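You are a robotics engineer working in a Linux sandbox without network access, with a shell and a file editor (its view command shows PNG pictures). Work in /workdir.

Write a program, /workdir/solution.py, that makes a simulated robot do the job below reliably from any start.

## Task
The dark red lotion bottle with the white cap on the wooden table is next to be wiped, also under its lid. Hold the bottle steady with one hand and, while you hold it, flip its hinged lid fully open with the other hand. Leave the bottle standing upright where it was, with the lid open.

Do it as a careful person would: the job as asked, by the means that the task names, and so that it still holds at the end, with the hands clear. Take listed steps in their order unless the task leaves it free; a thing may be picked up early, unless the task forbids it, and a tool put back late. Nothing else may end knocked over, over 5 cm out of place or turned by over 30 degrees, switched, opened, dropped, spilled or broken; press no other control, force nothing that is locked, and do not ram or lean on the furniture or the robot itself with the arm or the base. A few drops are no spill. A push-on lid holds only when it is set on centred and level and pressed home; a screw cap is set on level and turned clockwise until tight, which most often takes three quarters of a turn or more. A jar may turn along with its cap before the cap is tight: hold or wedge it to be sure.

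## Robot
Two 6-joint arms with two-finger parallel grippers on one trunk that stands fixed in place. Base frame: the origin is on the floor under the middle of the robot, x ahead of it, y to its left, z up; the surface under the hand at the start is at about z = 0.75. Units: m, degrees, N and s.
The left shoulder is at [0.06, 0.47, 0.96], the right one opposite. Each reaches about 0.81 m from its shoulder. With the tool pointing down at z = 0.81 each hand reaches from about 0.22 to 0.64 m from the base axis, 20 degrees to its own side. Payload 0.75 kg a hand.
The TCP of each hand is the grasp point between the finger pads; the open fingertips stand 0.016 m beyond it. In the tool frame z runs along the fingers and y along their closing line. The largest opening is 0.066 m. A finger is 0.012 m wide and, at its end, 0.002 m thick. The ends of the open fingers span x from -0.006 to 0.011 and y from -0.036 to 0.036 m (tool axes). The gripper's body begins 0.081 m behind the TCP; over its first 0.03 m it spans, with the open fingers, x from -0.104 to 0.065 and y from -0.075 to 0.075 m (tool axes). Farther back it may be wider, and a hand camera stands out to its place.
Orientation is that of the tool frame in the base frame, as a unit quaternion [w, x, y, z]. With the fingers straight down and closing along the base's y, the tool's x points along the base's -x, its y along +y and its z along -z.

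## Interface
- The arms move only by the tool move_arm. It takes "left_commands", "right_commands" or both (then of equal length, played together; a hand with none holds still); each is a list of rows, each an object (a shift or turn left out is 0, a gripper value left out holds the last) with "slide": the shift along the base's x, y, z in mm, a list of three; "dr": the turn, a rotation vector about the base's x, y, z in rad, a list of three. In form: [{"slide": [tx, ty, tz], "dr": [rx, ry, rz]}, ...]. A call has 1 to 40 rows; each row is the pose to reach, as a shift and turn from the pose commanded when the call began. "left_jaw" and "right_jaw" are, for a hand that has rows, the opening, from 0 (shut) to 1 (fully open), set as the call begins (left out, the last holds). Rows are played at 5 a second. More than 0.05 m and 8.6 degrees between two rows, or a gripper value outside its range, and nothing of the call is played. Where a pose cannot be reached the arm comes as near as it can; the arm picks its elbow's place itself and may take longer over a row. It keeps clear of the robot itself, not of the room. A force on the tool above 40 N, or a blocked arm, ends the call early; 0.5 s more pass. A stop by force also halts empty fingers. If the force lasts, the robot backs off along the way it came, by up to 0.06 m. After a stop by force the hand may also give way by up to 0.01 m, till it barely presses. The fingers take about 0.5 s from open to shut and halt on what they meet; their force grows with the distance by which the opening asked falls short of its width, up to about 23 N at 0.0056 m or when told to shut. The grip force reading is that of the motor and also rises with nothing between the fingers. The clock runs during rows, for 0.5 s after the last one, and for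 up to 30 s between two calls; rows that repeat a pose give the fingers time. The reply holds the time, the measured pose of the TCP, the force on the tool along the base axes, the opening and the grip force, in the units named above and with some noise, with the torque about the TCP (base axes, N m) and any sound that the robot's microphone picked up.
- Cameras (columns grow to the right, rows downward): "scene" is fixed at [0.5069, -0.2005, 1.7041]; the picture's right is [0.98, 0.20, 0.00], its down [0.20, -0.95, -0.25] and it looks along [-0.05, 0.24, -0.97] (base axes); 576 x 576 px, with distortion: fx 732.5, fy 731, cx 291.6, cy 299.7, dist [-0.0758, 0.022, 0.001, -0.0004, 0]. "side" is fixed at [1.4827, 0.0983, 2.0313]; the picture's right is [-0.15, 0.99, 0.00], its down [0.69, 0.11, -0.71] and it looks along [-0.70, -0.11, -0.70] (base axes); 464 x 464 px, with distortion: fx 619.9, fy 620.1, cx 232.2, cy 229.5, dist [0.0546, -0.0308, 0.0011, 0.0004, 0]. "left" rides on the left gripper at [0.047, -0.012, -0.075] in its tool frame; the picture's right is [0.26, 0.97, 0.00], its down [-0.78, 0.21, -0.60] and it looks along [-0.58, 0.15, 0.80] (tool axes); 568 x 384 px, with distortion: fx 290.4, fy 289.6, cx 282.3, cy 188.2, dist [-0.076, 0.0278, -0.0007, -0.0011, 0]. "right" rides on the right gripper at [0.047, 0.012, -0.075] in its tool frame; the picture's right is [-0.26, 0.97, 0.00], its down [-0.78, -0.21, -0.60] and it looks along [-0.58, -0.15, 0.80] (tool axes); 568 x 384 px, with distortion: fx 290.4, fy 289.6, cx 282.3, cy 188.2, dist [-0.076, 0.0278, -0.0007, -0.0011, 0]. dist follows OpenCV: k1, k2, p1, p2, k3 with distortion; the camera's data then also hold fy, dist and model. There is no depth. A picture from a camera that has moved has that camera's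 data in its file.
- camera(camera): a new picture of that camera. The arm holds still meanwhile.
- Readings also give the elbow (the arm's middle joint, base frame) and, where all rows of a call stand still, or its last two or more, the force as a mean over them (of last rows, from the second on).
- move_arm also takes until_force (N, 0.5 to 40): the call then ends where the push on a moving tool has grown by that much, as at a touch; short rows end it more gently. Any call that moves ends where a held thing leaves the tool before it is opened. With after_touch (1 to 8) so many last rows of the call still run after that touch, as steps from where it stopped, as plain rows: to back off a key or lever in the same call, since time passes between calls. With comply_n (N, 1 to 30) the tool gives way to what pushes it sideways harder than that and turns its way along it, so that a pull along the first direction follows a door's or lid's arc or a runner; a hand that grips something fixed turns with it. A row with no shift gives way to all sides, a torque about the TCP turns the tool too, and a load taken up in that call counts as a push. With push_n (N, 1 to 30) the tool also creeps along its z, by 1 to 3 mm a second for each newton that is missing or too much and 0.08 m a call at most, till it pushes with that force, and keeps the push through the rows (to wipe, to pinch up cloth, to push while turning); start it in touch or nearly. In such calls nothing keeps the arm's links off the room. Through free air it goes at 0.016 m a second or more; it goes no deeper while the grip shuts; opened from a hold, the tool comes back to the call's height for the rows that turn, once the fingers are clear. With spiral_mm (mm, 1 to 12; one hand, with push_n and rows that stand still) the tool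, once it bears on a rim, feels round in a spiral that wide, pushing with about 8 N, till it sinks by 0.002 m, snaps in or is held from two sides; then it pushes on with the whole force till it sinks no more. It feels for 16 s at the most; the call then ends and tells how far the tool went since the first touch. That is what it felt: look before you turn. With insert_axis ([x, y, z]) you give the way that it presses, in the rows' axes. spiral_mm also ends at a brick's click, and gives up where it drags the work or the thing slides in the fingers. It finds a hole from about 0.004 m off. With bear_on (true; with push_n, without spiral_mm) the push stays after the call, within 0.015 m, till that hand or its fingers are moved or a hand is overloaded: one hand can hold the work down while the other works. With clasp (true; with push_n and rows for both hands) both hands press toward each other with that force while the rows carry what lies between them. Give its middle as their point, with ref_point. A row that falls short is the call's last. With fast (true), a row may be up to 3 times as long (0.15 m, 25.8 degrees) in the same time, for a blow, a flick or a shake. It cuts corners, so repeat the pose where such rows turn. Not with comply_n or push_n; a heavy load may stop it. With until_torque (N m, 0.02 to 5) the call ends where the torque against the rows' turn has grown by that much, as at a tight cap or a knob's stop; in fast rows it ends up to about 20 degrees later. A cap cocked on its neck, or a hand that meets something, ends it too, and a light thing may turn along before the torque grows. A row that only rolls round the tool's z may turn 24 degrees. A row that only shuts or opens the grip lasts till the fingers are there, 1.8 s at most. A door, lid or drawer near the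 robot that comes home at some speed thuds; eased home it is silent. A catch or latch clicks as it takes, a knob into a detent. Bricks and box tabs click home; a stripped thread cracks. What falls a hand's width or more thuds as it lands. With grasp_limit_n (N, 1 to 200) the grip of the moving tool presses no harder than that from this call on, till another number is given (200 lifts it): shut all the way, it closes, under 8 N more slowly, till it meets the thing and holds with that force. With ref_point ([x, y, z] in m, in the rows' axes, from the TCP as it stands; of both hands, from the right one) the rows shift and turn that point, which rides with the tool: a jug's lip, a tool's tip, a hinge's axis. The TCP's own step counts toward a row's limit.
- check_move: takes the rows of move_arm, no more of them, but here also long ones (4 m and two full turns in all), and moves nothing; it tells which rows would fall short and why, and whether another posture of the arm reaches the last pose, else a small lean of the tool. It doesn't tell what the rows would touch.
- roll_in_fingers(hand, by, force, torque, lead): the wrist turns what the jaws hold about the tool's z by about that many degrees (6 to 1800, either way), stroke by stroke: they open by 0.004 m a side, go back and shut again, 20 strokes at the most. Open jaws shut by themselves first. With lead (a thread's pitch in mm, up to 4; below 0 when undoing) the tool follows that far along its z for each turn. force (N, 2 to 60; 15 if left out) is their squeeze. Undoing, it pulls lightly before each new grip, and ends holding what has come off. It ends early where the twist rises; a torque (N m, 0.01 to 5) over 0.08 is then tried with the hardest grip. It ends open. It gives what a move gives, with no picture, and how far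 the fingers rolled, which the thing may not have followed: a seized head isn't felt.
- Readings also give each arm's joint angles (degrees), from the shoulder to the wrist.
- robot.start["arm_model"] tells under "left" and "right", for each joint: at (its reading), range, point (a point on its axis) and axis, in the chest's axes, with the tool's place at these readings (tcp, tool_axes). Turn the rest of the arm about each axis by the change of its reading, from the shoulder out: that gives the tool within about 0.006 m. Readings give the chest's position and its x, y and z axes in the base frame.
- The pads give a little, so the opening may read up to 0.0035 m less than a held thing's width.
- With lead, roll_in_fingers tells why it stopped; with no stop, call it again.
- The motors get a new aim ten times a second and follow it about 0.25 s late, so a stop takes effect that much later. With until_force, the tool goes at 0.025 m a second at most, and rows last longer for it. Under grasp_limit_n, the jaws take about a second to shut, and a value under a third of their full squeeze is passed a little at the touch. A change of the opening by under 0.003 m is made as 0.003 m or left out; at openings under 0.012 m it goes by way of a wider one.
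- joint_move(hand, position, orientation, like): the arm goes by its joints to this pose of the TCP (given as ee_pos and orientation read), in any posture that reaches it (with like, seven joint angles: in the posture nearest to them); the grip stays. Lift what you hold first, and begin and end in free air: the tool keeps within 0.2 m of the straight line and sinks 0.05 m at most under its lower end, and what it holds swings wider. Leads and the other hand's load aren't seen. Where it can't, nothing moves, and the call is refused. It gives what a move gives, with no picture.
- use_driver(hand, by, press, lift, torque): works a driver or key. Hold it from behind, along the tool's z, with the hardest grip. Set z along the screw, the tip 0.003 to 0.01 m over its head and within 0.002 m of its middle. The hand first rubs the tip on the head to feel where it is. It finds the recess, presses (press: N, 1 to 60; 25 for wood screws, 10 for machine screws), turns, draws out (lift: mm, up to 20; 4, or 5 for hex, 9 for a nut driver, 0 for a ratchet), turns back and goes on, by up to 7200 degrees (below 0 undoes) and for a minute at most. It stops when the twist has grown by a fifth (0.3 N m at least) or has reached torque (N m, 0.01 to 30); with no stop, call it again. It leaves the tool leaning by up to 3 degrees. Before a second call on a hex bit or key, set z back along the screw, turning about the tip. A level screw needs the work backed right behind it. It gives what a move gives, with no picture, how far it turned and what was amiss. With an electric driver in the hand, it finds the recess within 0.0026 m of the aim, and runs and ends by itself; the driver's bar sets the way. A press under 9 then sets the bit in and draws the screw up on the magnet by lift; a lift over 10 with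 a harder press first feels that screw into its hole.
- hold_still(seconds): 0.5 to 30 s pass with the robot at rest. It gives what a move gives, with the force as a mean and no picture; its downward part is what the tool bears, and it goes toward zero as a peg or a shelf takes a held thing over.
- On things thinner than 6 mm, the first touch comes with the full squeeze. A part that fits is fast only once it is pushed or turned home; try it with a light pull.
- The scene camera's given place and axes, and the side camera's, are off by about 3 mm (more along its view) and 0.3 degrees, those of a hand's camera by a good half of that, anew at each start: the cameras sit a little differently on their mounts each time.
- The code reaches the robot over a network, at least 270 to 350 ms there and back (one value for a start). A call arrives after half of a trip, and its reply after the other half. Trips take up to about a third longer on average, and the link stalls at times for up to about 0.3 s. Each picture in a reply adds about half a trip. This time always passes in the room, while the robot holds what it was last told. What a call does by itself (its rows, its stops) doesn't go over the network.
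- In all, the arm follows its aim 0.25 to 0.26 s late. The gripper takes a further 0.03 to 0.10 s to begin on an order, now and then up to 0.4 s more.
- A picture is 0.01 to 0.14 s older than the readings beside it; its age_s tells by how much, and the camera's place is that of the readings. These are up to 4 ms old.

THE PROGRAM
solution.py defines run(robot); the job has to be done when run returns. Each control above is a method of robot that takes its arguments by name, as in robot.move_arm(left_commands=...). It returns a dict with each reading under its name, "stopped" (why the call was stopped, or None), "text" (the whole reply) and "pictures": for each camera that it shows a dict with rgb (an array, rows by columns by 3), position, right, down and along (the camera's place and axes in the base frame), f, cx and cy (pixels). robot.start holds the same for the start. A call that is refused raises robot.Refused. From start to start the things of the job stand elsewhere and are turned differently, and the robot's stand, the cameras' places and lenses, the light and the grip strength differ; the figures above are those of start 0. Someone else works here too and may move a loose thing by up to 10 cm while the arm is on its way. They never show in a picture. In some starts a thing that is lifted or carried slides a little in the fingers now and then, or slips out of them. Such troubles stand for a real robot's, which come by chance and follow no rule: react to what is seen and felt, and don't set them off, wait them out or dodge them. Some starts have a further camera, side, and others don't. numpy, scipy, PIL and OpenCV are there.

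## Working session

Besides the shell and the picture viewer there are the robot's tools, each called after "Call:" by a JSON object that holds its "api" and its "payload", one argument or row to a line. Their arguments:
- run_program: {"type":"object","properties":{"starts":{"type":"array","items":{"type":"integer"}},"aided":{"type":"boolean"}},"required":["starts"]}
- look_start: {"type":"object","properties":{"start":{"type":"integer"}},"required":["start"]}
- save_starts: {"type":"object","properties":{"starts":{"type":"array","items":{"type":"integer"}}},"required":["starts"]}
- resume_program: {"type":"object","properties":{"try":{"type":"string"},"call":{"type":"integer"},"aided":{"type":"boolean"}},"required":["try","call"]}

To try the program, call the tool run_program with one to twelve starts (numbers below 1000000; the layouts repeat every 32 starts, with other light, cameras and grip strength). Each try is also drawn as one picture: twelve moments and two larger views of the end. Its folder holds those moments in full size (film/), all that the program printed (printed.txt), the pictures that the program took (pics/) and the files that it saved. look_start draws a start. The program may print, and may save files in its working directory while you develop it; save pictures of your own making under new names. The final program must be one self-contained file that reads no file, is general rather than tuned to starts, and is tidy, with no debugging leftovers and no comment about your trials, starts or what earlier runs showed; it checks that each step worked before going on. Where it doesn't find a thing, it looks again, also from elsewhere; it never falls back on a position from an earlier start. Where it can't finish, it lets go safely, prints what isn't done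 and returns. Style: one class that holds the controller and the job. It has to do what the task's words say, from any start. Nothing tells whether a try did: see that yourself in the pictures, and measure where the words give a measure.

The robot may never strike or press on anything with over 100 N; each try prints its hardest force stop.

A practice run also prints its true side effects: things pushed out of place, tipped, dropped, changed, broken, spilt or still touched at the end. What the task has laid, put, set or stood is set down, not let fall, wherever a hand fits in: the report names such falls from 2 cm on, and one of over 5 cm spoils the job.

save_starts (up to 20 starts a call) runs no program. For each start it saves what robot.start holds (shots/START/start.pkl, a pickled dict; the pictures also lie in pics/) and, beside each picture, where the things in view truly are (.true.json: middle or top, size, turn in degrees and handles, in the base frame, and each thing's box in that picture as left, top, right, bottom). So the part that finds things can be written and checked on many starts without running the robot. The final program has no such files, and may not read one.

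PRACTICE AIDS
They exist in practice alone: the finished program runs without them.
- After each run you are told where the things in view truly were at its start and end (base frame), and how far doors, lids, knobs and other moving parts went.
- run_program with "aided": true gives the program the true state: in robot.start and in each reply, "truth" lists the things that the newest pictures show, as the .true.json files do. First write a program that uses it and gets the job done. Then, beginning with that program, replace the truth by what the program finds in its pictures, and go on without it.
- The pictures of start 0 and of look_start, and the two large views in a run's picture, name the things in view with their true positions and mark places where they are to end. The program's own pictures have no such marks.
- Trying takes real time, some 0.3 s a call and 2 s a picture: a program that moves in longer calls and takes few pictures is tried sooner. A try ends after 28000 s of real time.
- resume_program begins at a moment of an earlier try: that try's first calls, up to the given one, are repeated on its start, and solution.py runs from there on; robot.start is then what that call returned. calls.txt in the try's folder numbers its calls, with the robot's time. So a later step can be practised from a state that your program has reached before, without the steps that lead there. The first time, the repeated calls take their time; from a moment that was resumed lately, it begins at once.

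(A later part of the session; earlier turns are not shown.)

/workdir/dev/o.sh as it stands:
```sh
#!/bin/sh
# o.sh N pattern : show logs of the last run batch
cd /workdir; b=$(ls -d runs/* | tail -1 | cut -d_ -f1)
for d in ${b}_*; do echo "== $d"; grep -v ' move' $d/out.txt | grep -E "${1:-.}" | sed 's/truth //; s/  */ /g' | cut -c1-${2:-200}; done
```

```bash
cd /workdir && dev/o.sh | sed -E 's/ off \[[^]]*\] \[[^]]*\]//'
```

```text
== runs/010_start23
3 plan left 0 -10 True
6 observe l True 0.73 gap [ 3.0 6.5 -2.6] [-0.7 1.9 0.6] | c=[0.545, 0.014, 0.83] yaw=80.0 tilt=0 lid=-0.0
8 observe l True 0.72 gap [ 0.5 0.0 -1.2] [ 0.2 -0.5 -0.1] | c=[0.545, 0.014, 0.83] yaw=80.0 tilt=0 lid=-0.0
10 observe l True 0.72 gap [ 1.1 0.2 0.1] [-0.0 0.2 -0.0] | c=[0.545, 0.014, 0.83] yaw=80.0 tilt=0 lid=-0.0
14 observe l True 0.74 gap [ 1.0 0.3 0.5] [-0.4 0.3 1.1] | c=[0.545, 0.013, 0.83] yaw=80.0 tilt=1 lid=-0.0
14 grip 0.0503 26.7 [ -1.3 0.0 -37.2]
17 observe l True 0.76 gap [ 0.0 0.6 -0.3] [-0.2 0.2 1.2] | c=[0.548, 0.016, 0.83] yaw=10.0 tilt=1 lid=-0.0
17 carried 0.0503 [ -0.9 0.1 -36.8] [ 545.0 14.0 907.0] 10.0
20 observe r True 0.85 gap [-15.6 11.8 -20.2] [-3.4 -2.3 2.2] | c=[0.548, 0.016, 0.83] yaw=10.0 tilt=0 lid=-0.0
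22 observe r True 0.78 gap [ 0.6 -0.2 1.1] [-1.3 0.0 0.3] | c=[0.547, 0.016, 0.83] yaw=10.0 tilt=0 lid=-0.0
28 3.0 tip [ 8.7 0.2 -3.3] [-0.1, -0.1, -8.6] holder [ -0.7 -0.1 -36.9] [-5.8, 3.5, 12.5] 0.0503 c=[0.548, 0.016, 0.83] yaw=10.0 tilt=0 lid=-0.0
30 5.0 tip [ 8.7 0.6 -0.8] [15.4, 7.5, -15.0] holder [ -0.6 -0.2 -36.8] [-4.4, 2.8, 15.7] 0.0503 c=[0.548, 0.016, 0.83] yaw=10.0 tilt=0 lid=0.2
32 7.0 tip [ 8.8 0.6 -0.9] [10.2, 5.0, -17.5] holder [ -0.5 -0.2 -36.8] [0.7, 0.2, 15.9] 0.0503 c=[0.548, 0.016, 0.83] yaw=10.0 tilt=0 lid=0.2
34 9.0 tip [ 8.8 0.5 -0.9] [0.5, 0.3, -18.8] holder [ -0.4 -0.2 -36.8] [5.0, -3.1, 17.3] 0.0503 c=[0.548, 0.016, 0.83] yaw=10.0 tilt=0 lid=0.3
36 11.0 tip [ 8.7 0.3 -0.8] [16.7, 8.1, -23.2] holder [ -0.5 -0.4 -36.8] [-12.6, 6.8, 21.9] 0.0499 c=[0.548, 0.016, 0.83] yaw=10.0 tilt=0 lid=0.3
38 13.0 tip [ 8.9 0.5 -0.8] [16.3, 8.1, -24.7] holder [ -0.4 -0.5 -36.8] [-2.1, 1.1, 22.1] 0.0499 c=[0.548, 0.016, 0.83] yaw=10.0 tilt=0 lid=0.4
40 15.0 tip [ 8.9 0.6 -0.8] [21.5, 11.5, -26.5] holder [ -0.3 -0.5 -36.8] [0.5, 1.1, 24.1] 0.0499 c=[0.548, 0.016, 0.83] yaw=10.0 tilt=0 lid=0.4
42 17.0 tip [ 9.0 0.5 -0.9] [19.5, 10.8, -28.5] holder [ -0.3 -0.5 -36.8] [0.4, 0.2, 25.2] 0.0499 c=[0.548, 0.016, 0.83] yaw=10.0 tilt=0 lid=0.4
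44 19.0 tip [ 9.0 0.6 -0.8] [8.4, 4.5, -29.2] holder [ -0.2 -0.4 -36.8] [-10.8, 6.0, 29.0] 0.0499 c=[0.548, 0.016, 0.83] yaw=10.0 tilt=0 lid=0.5
46 21.0 tip [ 9.0 0.8 -0.8] [6.3, 3.2, -30.5] holder [ -0.3 -0.4 -36.8] [2.2, -1.8, 29.6] 0.0499 c=[0.548, 0.016, 0.83] yaw=10.0 tilt=0 lid=0.7
== runs/010_start28
3 plan left 0 -45 False
6 observe l True 0.84 gap [ 7.8 7.3 1.3] [-0.2 1.2 1.9] | c=[0.547, 0.101, 0.83] yaw=28.0 tilt=0 lid=-0.0
8 observe l True 0.89 gap [ 0.2 0.4 -0.4] [-0.2 -0.1 -0.1] | c=[0.547, 0.101, 0.83] yaw=28.0 tilt=0 lid=-0.0
10 observe l True 0.80 gap [ 0.0 0.2 -0.7] [ 0.0 0.0 0.0] | c=[0.547, 0.101, 0.83] yaw=28.0 tilt=0 lid=-0.0
14 observe l True 0.72 gap [ 0.4 -1.1 0.5] [ 0.3 0.1 2.3] | c=[0.547, 0.101, 0.83] yaw=28.0 tilt=0 lid=-0.0
14 grip 0.0503 31.2 [ -1.2 0.2 -36.6]
17 observe r True 0.78 gap [ -7.0 6.6 -20.7] [-3.1 -3.5 1.6] | c=[0.546, 0.101, 0.83] yaw=28.0 tilt=0 lid=-0.0
19 observe r True 0.70 gap [-0.4 4.9 2.5] [-1.4 -0.1 -3.0] | c=[0.546, 0.101, 0.83] yaw=28.0 tilt=0 lid=-0.0
27 3.0 tip [11.8 2.3 -2.2] [20.9, 18.0, -13.2] holder [ -2.2 -0.2 -36.5] [0.8, -1.9, 9.6] 0.0502 c=[0.546, 0.102, 0.83] yaw=28.0 tilt=0 lid=0.0
29 5.0 tip [11.7 2.2 -1.7] [9.1, 5.4, -14.0] holder [ -2.5 -0.2 -36.4] [3.9, -1.1, 12.6] 0.0502 c=[0.546, 0.102, 0.83] yaw=28.0 tilt=1 lid=0.3
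31 7.0 tip [11.8 2.7 -1.1] [3.4, -1.8, -15.2] holder [ -2.7 -0.1 -36.4] [4.0, -0.6, 12.5] 0.0502 c=[0.546, 0.102, 0.83] yaw=28.0 tilt=1 lid=0.4
33 9.0 tip [11.3 2.9 -0.6] [6.4, 2.3, -19.3] holder [ -3.4 0.2 -36.3] [-7.2, 2.2, 19.2] 0.0502 c=[0.546, 0.103, 0.83] yaw=28.0 tilt=1 lid=0.4
35 11.0 tip [11.5 2.9 -0.5] [19.4, 16.1, -23.6] holder [ -3.3 0.1 -36.3] [-2.9, 3.1, 19.2] 0.0502 c=[0.546, 0.102, 0.83] yaw=28.0 tilt=1 lid=0.5
== runs/010_start30
3 plan right 0 25 True
6 observe r True 0.66 gap [-0.8 12.2 -1.3] [-5.0 0.7 2.0] | c=[0.615, -0.088, 0.83] yaw=97.0 tilt=0 lid=-0.0
8 observe r True 0.68 gap [ 0.3 -0.3 0.0] [-0.2 0.5 0.3] | c=[0.615, -0.088, 0.83] yaw=97.0 tilt=0 lid=-0.0
10 observe r True 0.68 gap [-0.2 0.2 -0.6] [ 0.0 -0.0 0.1] | c=[0.615, -0.088, 0.83] yaw=97.0 tilt=0 lid=-0.0
16 observe r True 0.73 gap [-1.4 -1.5 -0.8] [ 0.7 -1.7 0.0] | c=[0.615, -0.089, 0.83] yaw=97.0 tilt=0 lid=-0.0
16 grip 0.049 28.6 [ 0.7 0.2 -35.9]
19 observe r True 0.62 gap [ -1.9 -5.6 -10.6] [ 3.4 -1.5 0.3] | c=[0.575, -0.057, 0.831] yaw=165.0 tilt=6 lid=-0.0
19 carried 0.0409 [ 5.1 -0.1 -25.8] [567.4 -51.5 907.0] 167.0
22 observe l True 0.81 gap [-24.6 -22.9 -13.7] [ 1.0 2.3 -2.8] | c=[0.575, -0.057, 0.831] yaw=165.0 tilt=5 lid=-0.0
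24 observe l True 0.77 gap [ 3.0 -0.6 0.1] [ 0.3 0.3 -0.7] | c=[0.575, -0.057, 0.831] yaw=165.0 tilt=5 lid=-0.0
29 3.0 tip [10.8 -3.1 -1.1] [13.5, -8.1, -9.4] holder [ 4.3 -1.5 -25.7] [4.0, 0.4, 8.6] 0.0409 c=[0.576, -0.058, 0.831] yaw=165.0 tilt=6 lid=-0.0
31 5.0 tip [10.2 -2.5 2.5] [27.2, -17.8, -16.7] holder [ 4.4 -1.7 -25.7] [6.5, 2.2, 10.3] 0.0409 c=[0.576, -0.058, 0.831] yaw=165.0 tilt=6 lid=0.1
33 7.0 tip [10.2 -2.4 2.6] [3.4, -1.9, -15.6] holder [ 4.4 -1.5 -25.7] [-4.0, -0.9, 15.7] 0.0409 c=[0.576, -0.058, 0.831] yaw=165.0 tilt=6 lid=0.3
35 9.0 tip [10.3 -2.3 2.8] [23.1, -14.3, -20.9] holder [ 4.4 -1.5 -25.7] [-5.1, -2.5, 17.3] 0.0409 c=[0.576, -0.058, 0.831] yaw=165.0 tilt=6 lid=0.4
37 11.0 tip [10.3 -2.3 2.9] [8.4, -4.3, -20.7] holder [ 4.4 -1.5 -25.7] [-6.9, -2.9, 18.8] 0.0409 c=[0.576, -0.058, 0.831] yaw=165.0 tilt=6 lid=0.6
39 13.0 tip [10.1 -2.7 3.3] [22.4, -14.6, -23.4] holder [ 4.3 -1.7 -25.7] [-3.9, -3.1, 21.3] 0.0409 c=[0.576, -0.058, 0.831] yaw=165.0 tilt=6 lid=1.5
41 15.0 tip [ 9.0 -4.4 49.1] [1.5, -1.3, -6.6] holder [ 4.4 -1.6 -25.8] [-0.8, -0.8, 21.3] 0.0409 c=[0.576, -0.058, 0.831] yaw=165.0 tilt=6 lid=107.2
47 sweep tip [-10.8 -0.9 25.2] [-5.1, 4.5, 1.6] holder [ 4.4 -1.7 -25.7] [2.7, 1.2, 3.0] 0.0409 c=[0.576, -0.058, 0.831] yaw=165.0 tilt=6 lid=107.3
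49 sweep tip [-26.5 -1.3 16.0] [2.8, 0.2, 2.0] holder [ 4.3 -1.7 -25.7] [1.1, -1.6, 4.1] 0.0409 c=[0.576, -0.058, 0.831] yaw=165.0 tilt=6 lid=150.0
51 sweep tip [-23.3 -0.1 33.0] [9.2, -8.1, -4.3] holder [ 4.3 -1.7 -25.7] [1.6, 0.5, 3.4] 0.0409 c=[0.576, -0.058, 0.831] yaw=164.0 tilt=6 lid=150.0
62 back c=[0.614, -0.091, 0.83] yaw=97.0 tilt=1 lid=150.0
67 end c=[0.615, -0.091, 0.83] yaw=97.0 tilt=0 lid=150.0
== runs/010_start4
3 plan left 90 0 False
6 observe l True 0.88 gap [ -1.1 -5.4 -10.1] [ 1.8 0.1 -1.1] | c=[0.563, -0.085, 0.83] yaw=-45.0 tilt=0 lid=-0.0
8 observe l True 0.82 gap [-0.3 -0.1 -0.0] [ 0.2 0.2 0.2] | c=[0.563, -0.085, 0.83] yaw=-45.0 tilt=0 lid=-0.0
10 observe l True 0.83 gap [ 0.5 0.2 -0.1] [ 0.4 0.5 -0.2] | c=[0.563, -0.085, 0.83] yaw=-45.0 tilt=0 lid=-0.0
14 observe l True 0.76 gap [ 1.6 -1.8 1.8] [ 0.6 0.6 -3.5] | c=[0.563, -0.085, 0.83] yaw=-45.0 tilt=1 lid=-0.0
14 grip 0.0358 30.0 [ -0.3 -2.4 -46.7]
17 observe r True 0.80 gap [ 9.7 -6.3 -4.2] [-0.7 0.4 -0.8] | c=[0.563, -0.084, 0.83] yaw=-45.0 tilt=0 lid=-0.0
19 observe r True 0.74 gap [-1.0 0.8 0.3] [-0.0 0.0 0.3] | c=[0.563, -0.084, 0.83] yaw=-45.0 tilt=0 lid=-0.0
24 3.0 tip [ 6.9 -0.5 -1.0] [0.2, 2.0, -10.6] holder [ -6.1 -3.1 -46.8] [5.9, -7.5, 10.9] 0.0358 c=[0.567, -0.081, 0.83] yaw=-44.0 tilt=0 lid=-0.0
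26 5.0 tip [ 6.7 -0.4 -0.6] [0.1, 0.2, -14.8] holder [ -6.3 -3.1 -46.7] [0.8, 0.2, 12.4] 0.0358 c=[0.567, -0.081, 0.83] yaw=-44.0 tilt=0 lid=0.1
28 7.0 tip [ 6.5 -0.2 -0.4] [-2.0, -1.1, -17.8] holder [ -6.4 -3.0 -46.6] [-2.6, 1.1, 14.7] 0.0358 c=[0.567, -0.081, 0.83] yaw=-44.0 tilt=0 lid=0.3
30 9.0 tip [ 6.3 -0.2 -0.2] [-0.2, 0.5, -19.5] holder [ -6.6 -2.9 -46.4] [-1.6, 3.0, 17.6] 0.0358 c=[0.567, -0.08, 0.83] yaw=-44.0 tilt=0 lid=0.3
32 11.0 tip [ 6.1 -0.4 -0.1] [-0.6, 0.0, -19.1] holder [ -6.6 -3.0 -46.4] [-5.9, 8.2, 20.3] 0.0358 c=[0.567, -0.08, 0.83] yaw=-44.0 tilt=1 lid=0.4
34 13.0 tip [ 6.0 0.1 0.3] [0.5, 0.4, -23.5] holder [ -6.5 -2.9 -46.3] [1.5, -0.7, 23.0] 0.0358 c=[0.567, -0.081, 0.83] yaw=-44.0 tilt=1 lid=0.4
36 15.0 tip [ 5.9 -0.1 0.3] [0.7, 2.1, -24.3] holder [ -6.2 -3.0 -46.5] [1.4, -0.8, 21.1] 0.0358 c=[0.567, -0.081, 0.83] yaw=-44.0 tilt=1 lid=0.5
38 17.0 tip [ 5.8 0.4 0.8] [7.3, 3.9, -27.1] holder [ -6.1 -3.0 -46.5] [6.4, -7.4, 23.8] 0.0358 c=[0.566, -0.081, 0.831] yaw=-44.0 tilt=2 lid=0.4
40 19.0 tip [ 5.7 0.2 0.8] [6.7, 5.2, -28.0] holder [ -6.3 -3.1 -46.5] [8.5, -7.6, 25.9] 0.0358 c=[0.566, -0.081, 0.831] yaw=-44.0 tilt=2 lid=0.5
42 21.0 tip [ 5.8 -0.1 0.9] [7.0, 5.0, -29.5] holder [ -6.3 -3.3 -46.6] [3.8, -4.1, 27.7] 0.0358 c=[0.566, -0.081, 0.831] yaw=-44.0 tilt=2 lid=0.5
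44 23.0 tip [ 5.5 -0.8 0.7] [4.8, 3.4, -34.7] holder [ -6.3 -3.7 -47.4] [3.9, -1.9, 29.5] 0.036 c=[0.566, -0.081, 0.831] yaw=-44.0 tilt=2 lid=0.5
46 25.0 tip [ 5.5 -0.9 0.9] [7.5, 5.8, -36.8] holder [ -6.1 -3.6 -48.9] [-3.1, 6.6, 32.1] 0.0362 c=[0.566, -0.081, 0.831] yaw=-44.0 tilt=2 lid=0.5
```

```bash
cd /workdir && grep -h -E "STOPPED|SETBACK" runs/010_*/out.txt; python3 - <<'EOF'
import pickle
for n in (23,4,28):
    log=pickle.load(open(f'/workdir/runs/010_start{n}/log.pkl','rb'))
    print(n,log[-1][2]['text'][:900]); print(len(log[-1][1]['left_commands']),log[-1][1]['left_commands'][-1],log[-1][1]['right_commands'][-1],log[-3][2]['t'],log[-3][2]['left_ee_pos'],log[-3][2]['right_ee_pos'])
EOF
grep -h " move" runs/010_start28/out.txt | cut -c1-110
```

```text
47 STOPPED move_arm stopped in row 4 (right hand): the arm was blocked; the commanded pose is now the measured one
47 SETBACK a move was stopped: stopped in row 4 (right hand): the arm was blocked; the commanded pose is now the measured one
36 STOPPED move_arm stopped in row 2 (right hand): the force on the tool passed its limit at 40 N (the readings are from after the stop); the commanded pose is now the measured one
36 SETBACK a move was stopped: stopped in row 2 (right hand): the force on the tool passed its limit at 40 N (the readings are from after the stop); the commanded pose is now the measured one
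47 STOPPED move_arm stopped in row 3 (right hand): the force on the tool passed its limit at 40 N (the readings are from after the stop); the commanded pose is now the measured one
47 SETBACK a move was stopped: stopped in row 3 (right hand): the force on the tool passed its limit at 40 N (the readings are from after the stop); the commanded pose is now the measured one
23 t: 76.7
left_ee_pos: [0.5536, 0.0198, 0.8734]
left_orientation: [0.495, 0.481, 0.592, -0.417]
left_ft_force: [-1.3, -0.5, 0.2]
left_mean force: [0.87, -0.36, 31.6]
left_torque: [0.05, 0.09, 0.19]
left_width: 0.0503
left_grasp_force: 26.8
left_joint angles: [29.3, 55.4, 0.0, 70.5, -72.3, -52.4, 52.5]
left_elbow: [0.3051, 0.333, 1.081]
right_ee_pos: [0.5378, 0.0008, 0.894]
right_orientation: [-0.461, 0.562, -0.508, -0.461]
right_ft_force: [-4.0, -2.2, 0.0]
right_mean force: [13.13, 8.55, -32.42]
right_torque: [0.13, 0.04, 0.07]
right_width: 0.0
right_grasp_force: 20.0
right_joint angles: [29.3, 60.4, 0.0, 55.8, -86.1, -62.6, 61.9]
right_elbow: [0.3131, -0.3279, 1.056]
left joints allow a turn about the tool's z of: [220.0, -120.0]
right joints allow a turn about the tool's z of: [110.0, -230.0]
chest position: [-0.0001, 0.0, 0.96]
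chest axes: [[1.0, 0.0, 0.0], [0.0, 1.0, 0.0], [0.0, 0.0, 1
4 {'slide': [-1.2944747787448918, 0.8046765726628102, -5.082529584716888], 'dr': [0.0070088190196555085, 0.005697847726508058, -0.0008780639362926734]} {'slide': [-0.060863213291684204, -0.012627768607664791, 5.498993095738092], 'dr': [0.007751031917615733, -0.005342097623853427, 2.906560293018095e-06]} 74.6 [0.5535, 0.0198, 0.8734] [0.5384, 0.0011, 0.8938]
4 t: 66.8
left_ee_pos: [0.5632, -0.0851, 0.8491]
left_orientation: [0.58, 0.309, 0.716, -0.237]
left_ft_force: [3.1, -6.3, -0.7]
left_mean force: [0.48, 1.94, 32.85]
left_torque: [-0.31, -0.13, 0.09]
left_width: 0.0366
left_grasp_force: 30.1
left_joint angles: [48.6, 63.1, 0.0, 56.9, 9.9, -17.8, -9.8]
left_elbow: [0.2552, 0.249, 1.0418]
right_ee_pos: [0.5602, -0.1017, 0.9332]
right_orientation: [0.662, -0.25, 0.663, 0.245]
right_ft_force: [-0.1, 0.4, 4.0]
right_mean force: [12.22, 7.06, -31.5]
right_torque: [0.29, -0.19, 0.0]
right_width: 0.0
right_grasp_force: 0.0
right_joint angles: [34.2, 37.2, 0.0, 102.7, -8.9, -50.0, 5.3]
right_elbow: [0.2488, -0.3409, 1.1628]
left joints allow a turn about the tool's z of: [160.0, -180.0]
right joints allow a turn about the tool's z of: [170.0, -180.0]
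chest position: [-0.0002, -0.0001, 0.9597]
chest axes: [[1.0, 0.0, 0.0], [0.0, 1.0, 0.0], [0.0, 0.0
4 {'slide': [-1.5141668837179711, 1.5822444089185206, -6.660424110101926], 'dr': [0.009153383685007467, 0.00788628244354558, -0.0004950226898485735]} {'slide': [0.020918564955341168, 0.0004627490648445587, 5.003401572740929], 'dr': [0.00641022812077269, -0.008363956984588895, 1.8142511945847595e-05]} 65.0 [0.5663, -0.0824, 0.8523] [0.5547, -0.1041, 0.9054]
28 t: 63.1
left_ee_pos: [0.551, 0.1087, 0.8727]
left_orientation: [0.552, 0.378, 0.665, -0.332]
left_ft_force: [-1.2, 0.0, 0.2]
left_torque: [0.09, 0.05, 0.14]
left_width: 0.0498
left_grasp_force: 29.7
left_joint angles: [25.7, 42.9, 0.0, 97.8, -47.5, -50.0, 29.7]
left_elbow: [0.2831, 0.363, 1.1391]
right_ee_pos: [0.5463, 0.0858, 0.8967]
right_orientation: [0.554, -0.473, 0.58, 0.365]
right_ft_force: [-0.8, -1.1, -0.6]
right_torque: [0.25, 0.04, 0.22]
right_width: 0.0
right_grasp_force: 0.0
right_joint angles: [40.7, 61.6, 0.0, 54.0, -64.0, -35.7, 48.9]
right_elbow: [0.2819, -0.2801, 1.0499]
left joints allow a turn about the tool's z of: [200.0, -140.0]
right joints allow a turn about the tool's z of: [120.0, -220.0]
chest position: [-0.0002, 0.0, 0.9601]
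chest axes: [[1.0, 0.0, 0.0001], [0.0, 1.0, 0.0], [-0.0001, 0.0, 1.0]]
stops so far: 1, the hardest at 40 N
stopped in row 2 (right hand
4 {'slide': [-1.1594761206357163, 0.6056313167992489, -4.459782363597675], 'dr': [0.006143680268969629, 0.006956741650908407, -0.00047711615633923667]} {'slide': [-0.100188441725102, 0.04994744333863821, 6.5648217419752575], 'dr': [0.008502060464743643, -0.006386456340986571, 0.0006315638071294824]} 61.2 [0.5509, 0.1096, 0.8719] [0.5463, 0.0866, 0.8967]
5  move l 9 t 11.0 err [-0.4 -0.4 -2.0] F [-8.6, 0.9, 0.9] w 0.066 0.1
7  move l 4 t 14.2 err [-0.6  0.1  0.1] F [-4.0, 0.3, 2.3] w 0.066 0.0
9  move l 3 t 17.2 err [ 1.5  0.9 -0.2] F [-0.2, 0.3, 0.0] w 0.066 0.0
11  move l 6 t 21.0 err [-0.3 -0.3  0.7] F [-3.5, 1.6, 1.1] w 0.066 0.1
16  move r 7 t 32.5 err [ 1.0  1.4  3.2] F [-8.4, -5.3, 3.7] w 0.066 0.0
18  move r 6 t 36.0 err [ 0.1 -0.8  0.9] F [-3.0, -1.7, 1.3] w 0.066 0.0
21  move r 7 t 42.4 err [-0.9 -0.8  1.6] F [-7.2, -7.6, 2.2] w 0.0 25.0
22  move r 1 t 44.0 err [-1.1 -0.4 -1.6] F [2.6, 2.4, 0.8] w 0.0 24.5
23  move r 1 t 45.7 err [ 3.0  0.5 -1.2] F [15.1, 14.0, -6.0] w 0.0 24.7
24  move r 1 t 47.5 err [ 1.3 -0.1 -0.3] F [-8.7, -7.0, 1.7] w 0.0 24.1
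25  move r 4 t 49.7 err [ 3.2  2.8  0.8] F [-11.5, -14.3, 3.7] w 0.0 24.7
36 STOPPED move_arm stopped in row 2 (right hand): the force on the tool passed its limit at 40 N (the reading
36 SETBACK a move was stopped: stopped in row 2 (right hand): the force on the tool passed its limit at 40 N (
```

```bash
cd /workdir && ls && wc -l src/*.py dev/*.py && cat src/p1_geometry.py
```

```text
dev
pics
runs
shots
solution.py
src
start0
v
  180 src/p1_geometry.py
  251 src/p2_vision.py
   65 src/p2b_plan.py
  190 src/p3_control.py
   99 src/p4_job.py
   68 dev/base.py
   35 dev/ctl.py
   37 dev/devkit.py
   37 dev/e1.py
   29 dev/e2.py
   31 dev/e3.py
   16 dev/f1.py
   55 dev/f2.py
   41 dev/f3.py
  126 dev/fit0.py
   20 dev/g1.py
   18 dev/g2.py
   62 dev/g3.py
    9 dev/g4.py
   24 dev/j1.py
   23 dev/k1.py
   20 dev/k2.py
   12 dev/m1.py
    9 dev/m2.py
   12 dev/m3.py
    8 dev/m4.py
   16 dev/m5.py
   13 dev/m6.py
   10 dev/montage.py
   10 dev/pl.py
   28 dev/prep.py
   15 dev/replay.py
   16 dev/s1.py
   40 dev/s2.py
   29 dev/s3.py
   28 dev/s4.py
   10 dev/t1.py
   41 dev/x1.py
   26 dev/x2.py
   58 dev/x3.py
   14 dev/x4.py
 1831 total
"""Hold the dark red bottle with one hand and flip its hinged lid fully open with the other."""
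from types import SimpleNamespace

import cv2
import numpy as np
from scipy.spatial.transform import Rotation

MM = 0.001
UP = np.array([0.0, 0.0, 1.0])
HANDS = ("left", "right")
TABLE_Z = 0.75

# The bottle's frame lies in the middle of the seam between collar and lid: x points to the
# lid's thumb tab, y along its hinge, z up. Its outline is a stack of ovals, given in mm as
# height, half depth (x) and half width (y).
SEAM_HEIGHT = 157 * MM
BODY_RINGS = np.array([
    [-157, 17.5, 27.8], [-156, 18.5, 28.6], [-154, 19.3, 29.5], [-148, 19.7, 30.1],
    [-85, 19.75, 30.05], [-70, 19.8, 29.6], [-60, 19.4, 28.6], [-52, 18.5, 27.5],
    [-46, 17.6, 26.3], [-40, 16.15, 24.25], [-34, 14.7, 22.05], [-28, 13.5, 20.3],
    [-22, 12.65, 19.0], [-17.4, 12.15, 18.2], [0, 11.75, 17.3]])
LID_RINGS = np.array([
    [0, 11.8, 17.4], [2.6, 11.8, 17.4], [4.4, 11.75, 17.3], [6.1, 11.6, 17.15],
    [7.5, 11.4, 16.9], [8.7, 11.1, 16.7], [9.4, 10.8, 16.35], [9.6, 10.4, 16.0],
    [9.61, 10.1, 15.7]])
OVAL_POWER = 2.47
HINGE = np.array([-12.0, 0.0, 0.0]) * MM
LID_TOP = 9.6 * MM
LID_OPEN = 150.0

# A fingertip in the tool frame, in mm: the corners of its end and how its faces widen behind it.
TIP_Z = 16.3
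TIP_X = (-1.7, 7.8)
TIP_X_SLOPE = (-0.36, 0.205)
TIP_Y = (0.0, 3.0)
TIP_Y_SLOPE = (0.099, 0.42)
TIP = np.array([TIP_X[0], 0.0, TIP_Z]) * MM
FULL_OPENING = 0.066

# The opener's way that tips the unlatched lid over to its stop: x and z (mm) and pitch (deg).
SWEEP = [(16, 4, 4), (14, 12, 8), (6, 15, 12), (0, 19, 15), (-12, 23, 15), (-29, 24, 15),
         (-30, 13, 15)]
LOOK_BACK = 0.11
LONGEST_STRETCH = 0.58
EASY_SPOT = np.array([0.50, 0.0])

# Joints, shoulder to wrist: friction dead band (deg), and how far they yield (deg per N m) to
# the arm's own weight and to a load on the tool.
JOINTS = [0, 1, 3, 4, 5, 6]
FRICTION = np.array([0.15, 1.2, 0.45, 0.2, 0.25, 0.2])
SAG = np.array([0.0, 0.19, 0.10, 0.7, 0.3, 0.0])
GIVE = np.array([0.25, 0.27, 0.14, 0.7, 0.38, 3.8])


# ---------------------------------------------------------------- geometry

def unit(v):
    v = np.asarray(v, float)
    return v / np.linalg.norm(v, axis=-1, keepdims=True)


def rot(vector):
    return cv2.Rodrigues(np.asarray(vector, float))[0]


def rotvec(matrix):
    return Rotation.from_matrix(matrix).as_rotvec()


def yawed(degrees):
    return rot(UP * np.radians(degrees))


def heading(v):
    return float(np.degrees(np.arctan2(v[1], v[0])))


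def wrap(degrees):
    return (degrees + 180) % 360 - 180


def tool_axes(azimuth, pitch):
    """Fingers pointing along `azimuth`, `pitch` degrees below level, closing horizontally."""
    return yawed(azimuth) @ rot([0, np.radians(90 + pitch), 0])


def compose(frame, pose):
    return frame[0] + frame[1] @ pose[0], frame[1] @ pose[1]


def invert(pose):
    return -pose[1].T @ pose[0], pose[1].T


def backed(pose, back=0.0, up=0.0):
    return pose[0] - pose[1][:, 2] * back + UP * up, pose[1]


def between(start, end, step, turn=5.0):
    """Poses along the straight way from `start` to `end`, without `start`."""
    spin = rotvec(end[1] @ start[1].T)
    count = max(1, int(np.ceil(np.linalg.norm(end[0] - start[0]) / step)),
                int(np.ceil(np.degrees(np.linalg.norm(spin)) / turn)))
    return [(start[0] + (end[0] - start[0]) * k / count, rot(spin * k / count) @ start[1])
            for k in range(1, count + 1)]


# ---------------------------------------------------------------- arm kinematics

def forward(chain, q):
    """Tool pose, and each joint's point and axis, at joint angles `q` (deg)."""
    turn, shift, points, axes = np.eye(3), np.zeros(3), [], []
    for point, axis, angle in zip(chain.points, chain.axes, np.radians(q)):
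        points.append(turn @ point + shift)
        axes.append(turn @ axis)
        step = rot(axis * angle)
        shift = turn @ (point - step @ point) + shift
        turn = turn @ step
    return (turn @ chain.tool[0] + shift, turn @ chain.tool[1]), np.array(points), np.array(axes)


def arm_chain(start, hand):
    """The arm's geometry with all joints at zero, in the base frame."""
    model = start["arm_model"][hand]
    chest = np.array(start["chest position"]), np.array(start["chest axes"]).T
    tool = np.array(model["tcp"]), Rotation.from_matrix(np.array(model["tool_axes"]).T).as_matrix()
    chain = SimpleNamespace(points=np.array(model["point"])[JOINTS] @ chest[1].T + chest[0],
                            axes=unit(np.array(model["axis"])[JOINTS] @ chest[1].T),
                            tool=compose(chest, tool), limits=np.array(model["range"])[JOINTS])
    chain.tool, chain.points, chain.axes = forward(chain, -np.array(model["at"])[JOINTS])
    chain.shoulder, elbow, wrist = chain.points[[1, 2, 4]]
    chain.links = np.array([elbow - chain.shoulder, wrist - elbow])
    chain.wrist = chain.tool[1].T @ (wrist - chain.tool[0])
    return chain


def stretch(chain, pose):
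    return np.linalg.norm(pose[0] + pose[1] @ chain.wrist - chain.shoulder)


def inverse(chain, pose):
    """Both elbow-up joint solutions for a tool pose (limits unchecked); none if out of reach."""
    w = pose[0] + pose[1] @ chain.wrist - chain.shoulder
    d = np.linalg.norm(w)
    upper, fore = np.linalg.norm(chain.links, axis=1)
    if d >= upper + fore:
        return []
    ahead = np.cross(chain.axes[1], UP)
    rest = np.arctan2(chain.links[:, 2], chain.links @ ahead)
    rise = np.arcsin(w[2] / d)
    waist = np.radians(heading(w) - heading(ahead)) * chain.axes[0][2]
    shoulder = rest[0] - rise - np.arccos((upper ** 2 + d * d - fore ** 2) / (2 * upper * d))
    forearm = rest[1] - rise + np.arccos((fore ** 2 + d * d - upper ** 2) / (2 * fore * d))
    carried = rot(chain.axes[0] * waist) @ rot(chain.axes[1] * forearm)
    basis = np.column_stack([chain.axes[3], chain.axes[4], np.cross(chain.axes[3], chain.axes[4])])
    m = basis.T @ carried.T @ pose[1] @ chain.tool[1].T @ basis
    roll, bend = np.arctan2(m[1, 0], -m[2, 0]), np.arctan2(np.hypot(m[1, 0], m[2, 0]), m[0, 0])
    twist = np.arctan2(m[0, 1], m[0, 2]) * np.sign(chain.axes[5] @ chain.axes[3])
    arm = [waist, shoulder, forearm - shoulder]
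    return [wrap(np.degrees(arm + hand)) for hand in
            ([roll, bend, twist], [roll + np.pi, -bend, twist + np.pi])]


def nearest(chain, pose, like):
    return min(inverse(chain, pose), key=lambda q: np.abs(q - like).sum(), default=None)


def sag(chain, q):
    """How far the arm's own weight pulls each joint past its command, in degrees."""
    pose, points, axes = forward(chain, q)
    masses = ((0.75, points[4] + 0.08 * pose[1][:, 2], 4),
              (0.85, 0.45 * points[2] + 0.55 * points[4], 2),
              (0.80, 0.30 * points[1] + 0.70 * points[2], 1))
    torque = np.zeros(6)
    for mass, centre, last in masses:
        moments = np.cross(centre - points[:last + 1], -9.81 * mass * UP)
        torque[:last + 1] += (moments * axes[:last + 1]).sum(1)
    return SAG * torque
```

```bash
cd /workdir && cat src/p2_vision.py
```

```text
# ---------------------------------------------------------------- pictures

def make_view(picture):
    axes = np.column_stack([picture["right"], picture["down"], picture["along"]])
    rgb = np.asarray(picture["rgb"])
    return SimpleNamespace(
        pose=(np.array(picture["position"], float), Rotation.from_matrix(axes).as_matrix()),
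        lens=np.array([[picture["f"], 0, picture["cx"]],
                       [0, picture.get("fy", picture["f"]), picture["cy"]], [0, 0, 1.0]]),
        dist=np.array(picture.get("dist", np.zeros(5)), float), rgb=rgb,
        log=np.log(cv2.GaussianBlur(rgb.astype(np.float32), (0, 0), 0.8) + 12),
        free=np.ones(rgb.shape[:2], np.uint8))


def project(view, points):
    local = (np.asarray(points, float) - view.pose[0]) @ view.pose[1]
    depth = np.maximum(local[..., 2], 0.005)
    x, y = np.clip(local[..., 0] / depth, -2.5, 2.5), np.clip(local[..., 1] / depth, -2.5, 2.5)
    r = x * x + y * y
    k1, k2, p1, p2, k3 = view.dist
    gain = 1 + r * (k1 + r * (k2 + r * k3))
    bent = np.stack([x * gain + 2 * p1 * x * y + p2 * (r + 2 * x * x),
                     y * gain + p1 * (r + 2 * y * y) + 2 * p2 * x * y], -1)
    return bent * np.diag(view.lens)[:2] + view.lens[:2, 2]


def rays(view, pixels):
    pixels = np.asarray(pixels, float).reshape(-1, 1, 2)
    flat = cv2.undistortPoints(pixels, view.lens, view.dist).reshape(-1, 2)
    return unit(np.column_stack([flat, np.ones(len(flat))]) @ view.pose[1].T)


def sample(image, pixels):
    pixels = pixels.astype(np.float32)
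    return cv2.remap(image, pixels[..., 0], pixels[..., 1], cv2.INTER_CUBIC,
                     borderMode=cv2.BORDER_REPLICATE)


def in_sight(view, pixels):
    column, row = np.round(pixels).astype(int).T
    height, width = view.free.shape
    seen = (column > 2) & (column < width - 3) & (row > 2) & (row < height - 3)
    seen[seen] = view.free[row[seen], column[seen]] > 0
    return seen


def match_edges(view, pixels, normals, is_seam, reach):
    """Offset (px) of the best colour edge, or dark line for a seam, along each normal; and trust."""
    steps = np.arange(-reach - 2, reach + 2.01, 0.5)
    along = pixels[:, None] + normals[:, None] * steps[None, :, None]
    tangents = (normals[:, ::-1] * [1, -1])[:, None]
    profile = sum(sample(view.log, along + k * tangents) for k in (-1, 0, 1)) / 3
    colour, grey = np.exp(profile), profile.mean(2)
    level = (colour[:, 8:] + colour[:, :-8]).mean(2) / 2
    edge = np.linalg.norm(colour[:, 6:-2] - colour[:, 2:-6], axis=2) / level
    ridge = (2 * np.minimum(grey[:, 8:], grey[:, :-8]) + grey[:, 8:] + grey[:, :-8]
             - 4 * grey[:, 4:-4])
    response, steps = np.where(is_seam[:, None], ridge, edge), steps[4:-4]
    inner = response[:, 1:-1]
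    peaks = (inner >= response[:, 2:]) & (inner > response[:, :-2]) & (inner > 0)
    merit = peaks * inner / (np.abs(inner) + 0.12) * np.exp(-(steps[1:-1] / reach) ** 2)
    best, rows = merit.argmax(1) + 1, np.arange(len(pixels))
    before, top, after = (response[rows, best + k] for k in (-1, 0, 1))
    nudge = np.clip(0.5 * (before - after) / np.minimum(before - 2 * top + after, -1e-9), -1, 1)
    return steps[best] + 0.5 * nudge, peaks.any(1) * np.clip((top - 0.03) / 0.12, 0, 1)


def pixel_jacobian(view, points, normals):
    """How far each point's picture moves along its normal per metre of x, y and z."""
    pixels = project(view, points)
    return np.stack([((project(view, points + e * 1e-5) - pixels) * normals).sum(1) / 1e-5
                     for e in np.eye(3)], 1)


def robust_step(jacobian, offsets, trust, reach, prior_info, prior_offset):
    """Least squares step that discounts stray edges; also its information and the fit (0..1)."""
    step = np.zeros(jacobian.shape[1])
    for _ in range(4):
        misfit = offsets - jacobian @ step
        weights = trust / (1 + (misfit / (0.25 * reach)) ** 2) / (0.5 * reach) ** 2
        info = jacobian.T @ (jacobian * weights[:, None]) + prior_info
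        step = np.linalg.solve(info, jacobian.T @ (weights * offsets) + prior_info @ prior_offset)
    return step, info, float(np.mean(trust * np.exp(-0.5 * (misfit / 0.8) ** 2)))


# ---------------------------------------------------------------- the fingers in a hand camera

def finger_point(side, width, x_end, y_end, behind):
    """Point on one of a finger's four long edges, `behind` mm from its tip, in the tool frame."""
    x = TIP_X[x_end] + TIP_X_SLOPE[x_end] * behind
    y = TIP_Y[y_end] + TIP_Y_SLOPE[y_end] * behind
    return np.array([x * MM, side * (width / 2 + y * MM), (TIP_Z - behind) * MM])


def finger_shift(view, width):
    """How far the fingers appear shifted in a view whose pose is given in the tool frame."""
    points, directions, cores = [], [], []
    for side in (-1, 1):
        for a, b in (((0, 0, 0), (1, 0, 0)), ((0, 0, 0), (0, 0, 30)), ((1, 1, 0), (1, 1, 26))):
            a, b = finger_point(side, width, *a), finger_point(side, width, *b)
            points += [a + (b - a) * t for t in np.linspace(0.12, 0.88, 13)]
            directions += [b - a] * 13
            cores += [[3 * MM, side * (width / 2 + 3 * MM), 0]] * 13
    points = np.array(points)
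    pixels = project(view, points)
    normals = unit(project(view, points + 0.01 * np.array(directions)) - pixels)[:, ::-1] * [1, -1]
    normals *= np.sign(((pixels - project(view, cores)) * normals).sum(1))[:, None]
    steps = np.arange(-50, 50.1, 0.5)
    grey = sample(view.log, pixels[:, None] + normals[:, None] * steps[None, :, None]).mean(2)
    brighter_outside = np.pad(np.tanh((grey[:, 6:] - grey[:, :-6]) / 0.5), ((0, 0), (3, 3)))
    grid = np.mgrid[-6:6.1:0.5, -5:5.1:0.5, -7:7.1:0.5].reshape(3, -1).T * MM
    moved = grid @ pixel_jacobian(view, points, normals).T
    index = np.clip(np.round(2 * moved).astype(int) + 100, 0, len(steps) - 1)
    shift = grid[brighter_outside[np.arange(len(points)), index].mean(1).argmax()]
    for reach in (4, 3, 2, 2):
        offsets, trust = match_edges(view, project(view, points + shift), normals,
                                     np.zeros(len(points), bool), reach)
        step, _, fit = robust_step(pixel_jacobian(view, points + shift, normals), offsets, trust,
                                   reach, np.eye(3) / (2 * MM) ** 2, -shift)
        shift = shift + step
    return shift, fit


def mask_fingers(view, tool, width):
    for side in (-1, 1):
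        corners = np.array([finger_point(side, width, x, y, behind) for x in (0, 1)
                            for y in (0, 1) for behind in (0, 20, 40, 60)])
        pixels = project(view, corners @ tool[1].T + tool[0])
        cv2.fillConvexPoly(view.free, cv2.convexHull(pixels.astype(np.int32)), 0)
    view.free = cv2.erode(view.free, np.ones((7, 7), np.uint8))


# ---------------------------------------------------------------- the bottle in a picture

def surface(rings):
    """Points and outward normals of a stack of ovals, as [ring, angle, xyz] arrays."""
    angles = np.linspace(0, 2 * np.pi, 72, endpoint=False)
    c, s = np.cos(angles), np.sin(angles)
    radius = (np.abs(c) ** OVAL_POWER + np.abs(s) ** OVAL_POWER) ** (-1 / OVAL_POWER)
    points = np.array([np.column_stack([depth * radius * c, width * radius * s, 0 * c + z])
                       for z, depth, width in rings]) * MM
    around = np.roll(points, -1, 1) - np.roll(points, 1, 1)
    return points, unit(np.cross(around, np.gradient(points, axis=0)))


def bottle_surface(with_lid):
    heights = np.r_[-157, -156, -154, np.arange(-150, -70, 4), np.linspace(-70, -18, 27),
                    np.linspace(-16.5, -1, 16)]
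    rings = np.column_stack([heights] + [np.interp(heights, BODY_RINGS[:, 0], BODY_RINGS[:, k])
                                         for k in (1, 2)])
    return surface(np.vstack([rings, LID_RINGS]) if with_lid else rings)


def silhouette(shape, eye):
    """Surface points whose normals are square to the line of sight, and those normals."""
    points, normals = shape
    facing = ((points - eye) * normals).sum(2)
    found = []
    for axis in (1, 0):
        following = np.roll(facing, -1, axis)
        crossing = facing * following < 0
        if axis == 0:
            crossing[-1] = False
            crossing &= np.abs(np.roll(normals, -1, 0)[..., 2] - normals[..., 2]) > 0.05
        t = (facing[crossing] / (facing - following)[crossing])[:, None]
        found.append([a[crossing] * (1 - t) + np.roll(a, -1, axis)[crossing] * t for a in shape])
    return [np.concatenate(parts) for parts in zip(*found)]


def outline(view, shape, pose):
    """The visible silhouette and seam lines: points, pixels, picture normals, which are seams."""
    eye = pose[1].T @ (view.pose[0] - pose[0])
    points, normals = silhouette(shape, eye)
    count = len(points)
    for ring, outward in zip(*SEAMS):
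        sight = unit(eye - ring)
        front = (sight * outward).sum(1) > 0.3
        points = np.vstack([points, ring[front]])
        normals = np.vstack([normals, unit(np.cross(np.cross(UP, outward), sight)[front])])
    points, normals = points @ pose[1].T + pose[0], normals @ pose[1].T
    pixels = project(view, points)
    seen = in_sight(view, pixels)
    flat = project(view, points[seen] + normals[seen] * 1e-4) - pixels[seen]
    return points[seen], pixels[seen], unit(flat), (np.arange(len(points)) >= count)[seen]


def edge_maps(view):
    """Edge strength and dark-line strength of a picture for twelve directions each."""
    gx, gy = (cv2.Sobel(view.log, cv2.CV_32F, *order) / 4 for order in ((1, 0), (0, 1)))
    total, grey = (gx ** 2 + gy ** 2).sum(2) + 1e-6, view.log.mean(2)
    edges, lines = [], []
    for angle in np.arange(12) * np.pi / 12:
        c, s = float(np.cos(angle)), float(np.sin(angle))
        power = ((gx * c + gy * s) ** 2).sum(2)
        edges.append((power / total) ** 4 * np.sqrt(power) / (np.sqrt(power) + 0.08))
        sides = [cv2.warpAffine(grey, np.float32([[1, 0, k * c], [0, 1, k * s]]), grey.shape[::-1],
                                borderMode=cv2.BORDER_REPLICATE) for k in (-2, 2)]
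        dark = np.maximum(np.minimum(*sides) - grey, 0)
        lines.append(dark / (dark + 0.04))
    cross = cv2.getStructuringElement(cv2.MORPH_CROSS, (3, 3))
    return [np.where(view.free > 0, cv2.GaussianBlur(cv2.dilate(m, cross), (0, 0), 1.2),
                     np.float32(0.2)) for m in edges + lines]


def search_outline(view, shape, pose, reach):
    """Poses near `pose` whose outlines, slid by up to `reach` px, lie best on edges."""
    maps = [np.pad(m, reach, constant_values=0.15) for m in edge_maps(view)]
    eye, size, found = view.pose[0], 2 * reach + 1, []
    for scale in (0.86, 0.93, 1.0, 1.07, 1.15):
        for roll in np.radians([-4, 0, 4]):
            sight = (pose[0] - eye) * scale
            trial = eye + sight, rot(unit(sight) * roll) @ pose[1]
            _, pixels, normals, is_seam = outline(view, shape, trial)
            if len(pixels) < 30:
                continue
            kinds = np.round(np.arctan2(normals[:, 1], normals[:, 0]) * 12 / np.pi).astype(int) % 12
            votes = np.zeros((size, size), np.float32)
            for (u, v), kind in zip(np.round(pixels).astype(int), kinds + 12 * is_seam):
                votes += maps[kind][v:v + size, u:u + size]
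            down, right = np.unravel_index(votes.argmax(), votes.shape)
            centre = project(view, trial[0])
            swing = np.cross(*rays(view, [centre, centre + [right - reach, down - reach]]))
            found.append((votes.max() / len(pixels),
                          (eye + rot(swing) @ sight, rot(swing / 2) @ trial[1])))
    return [pose for _, pose in sorted(found, key=lambda item: -item[0])[:4]]


def fit_outline(view, shape, pose, prior, prior_cov):
    """Refine a bottle pose on the picture's edges: fit (0..1), pose and its covariance."""
    prior_info = np.linalg.inv(prior_cov)
    for reach in (6, 5, 4, 3, 3, 2, 2, 2):
        points, pixels, normals, is_seam = outline(view, shape, pose)
        if len(points) < 30:
            return 0.0, prior, prior_cov
        offsets, trust = match_edges(view, pixels, normals, is_seam, reach)
        slide = pixel_jacobian(view, points, normals)
        step, info, fit = robust_step(np.hstack([slide, np.cross(points - pose[0], slide)]),
                                      offsets, trust, reach, prior_info, pose_gap(pose, prior))
        pose = pose[0] + step[:3], rot(step[3:]) @ pose[1]
    return fit, pose, np.linalg.inv(info)


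def pose_gap(start, end):
    return np.r_[end[0] - start[0], rotvec(end[1] @ start[1].T)]


SEAMS = surface(BODY_RINGS[-2:])
SHUT_BOTTLE = bottle_surface(True)
BARE_BOTTLE = bottle_surface(False)
```

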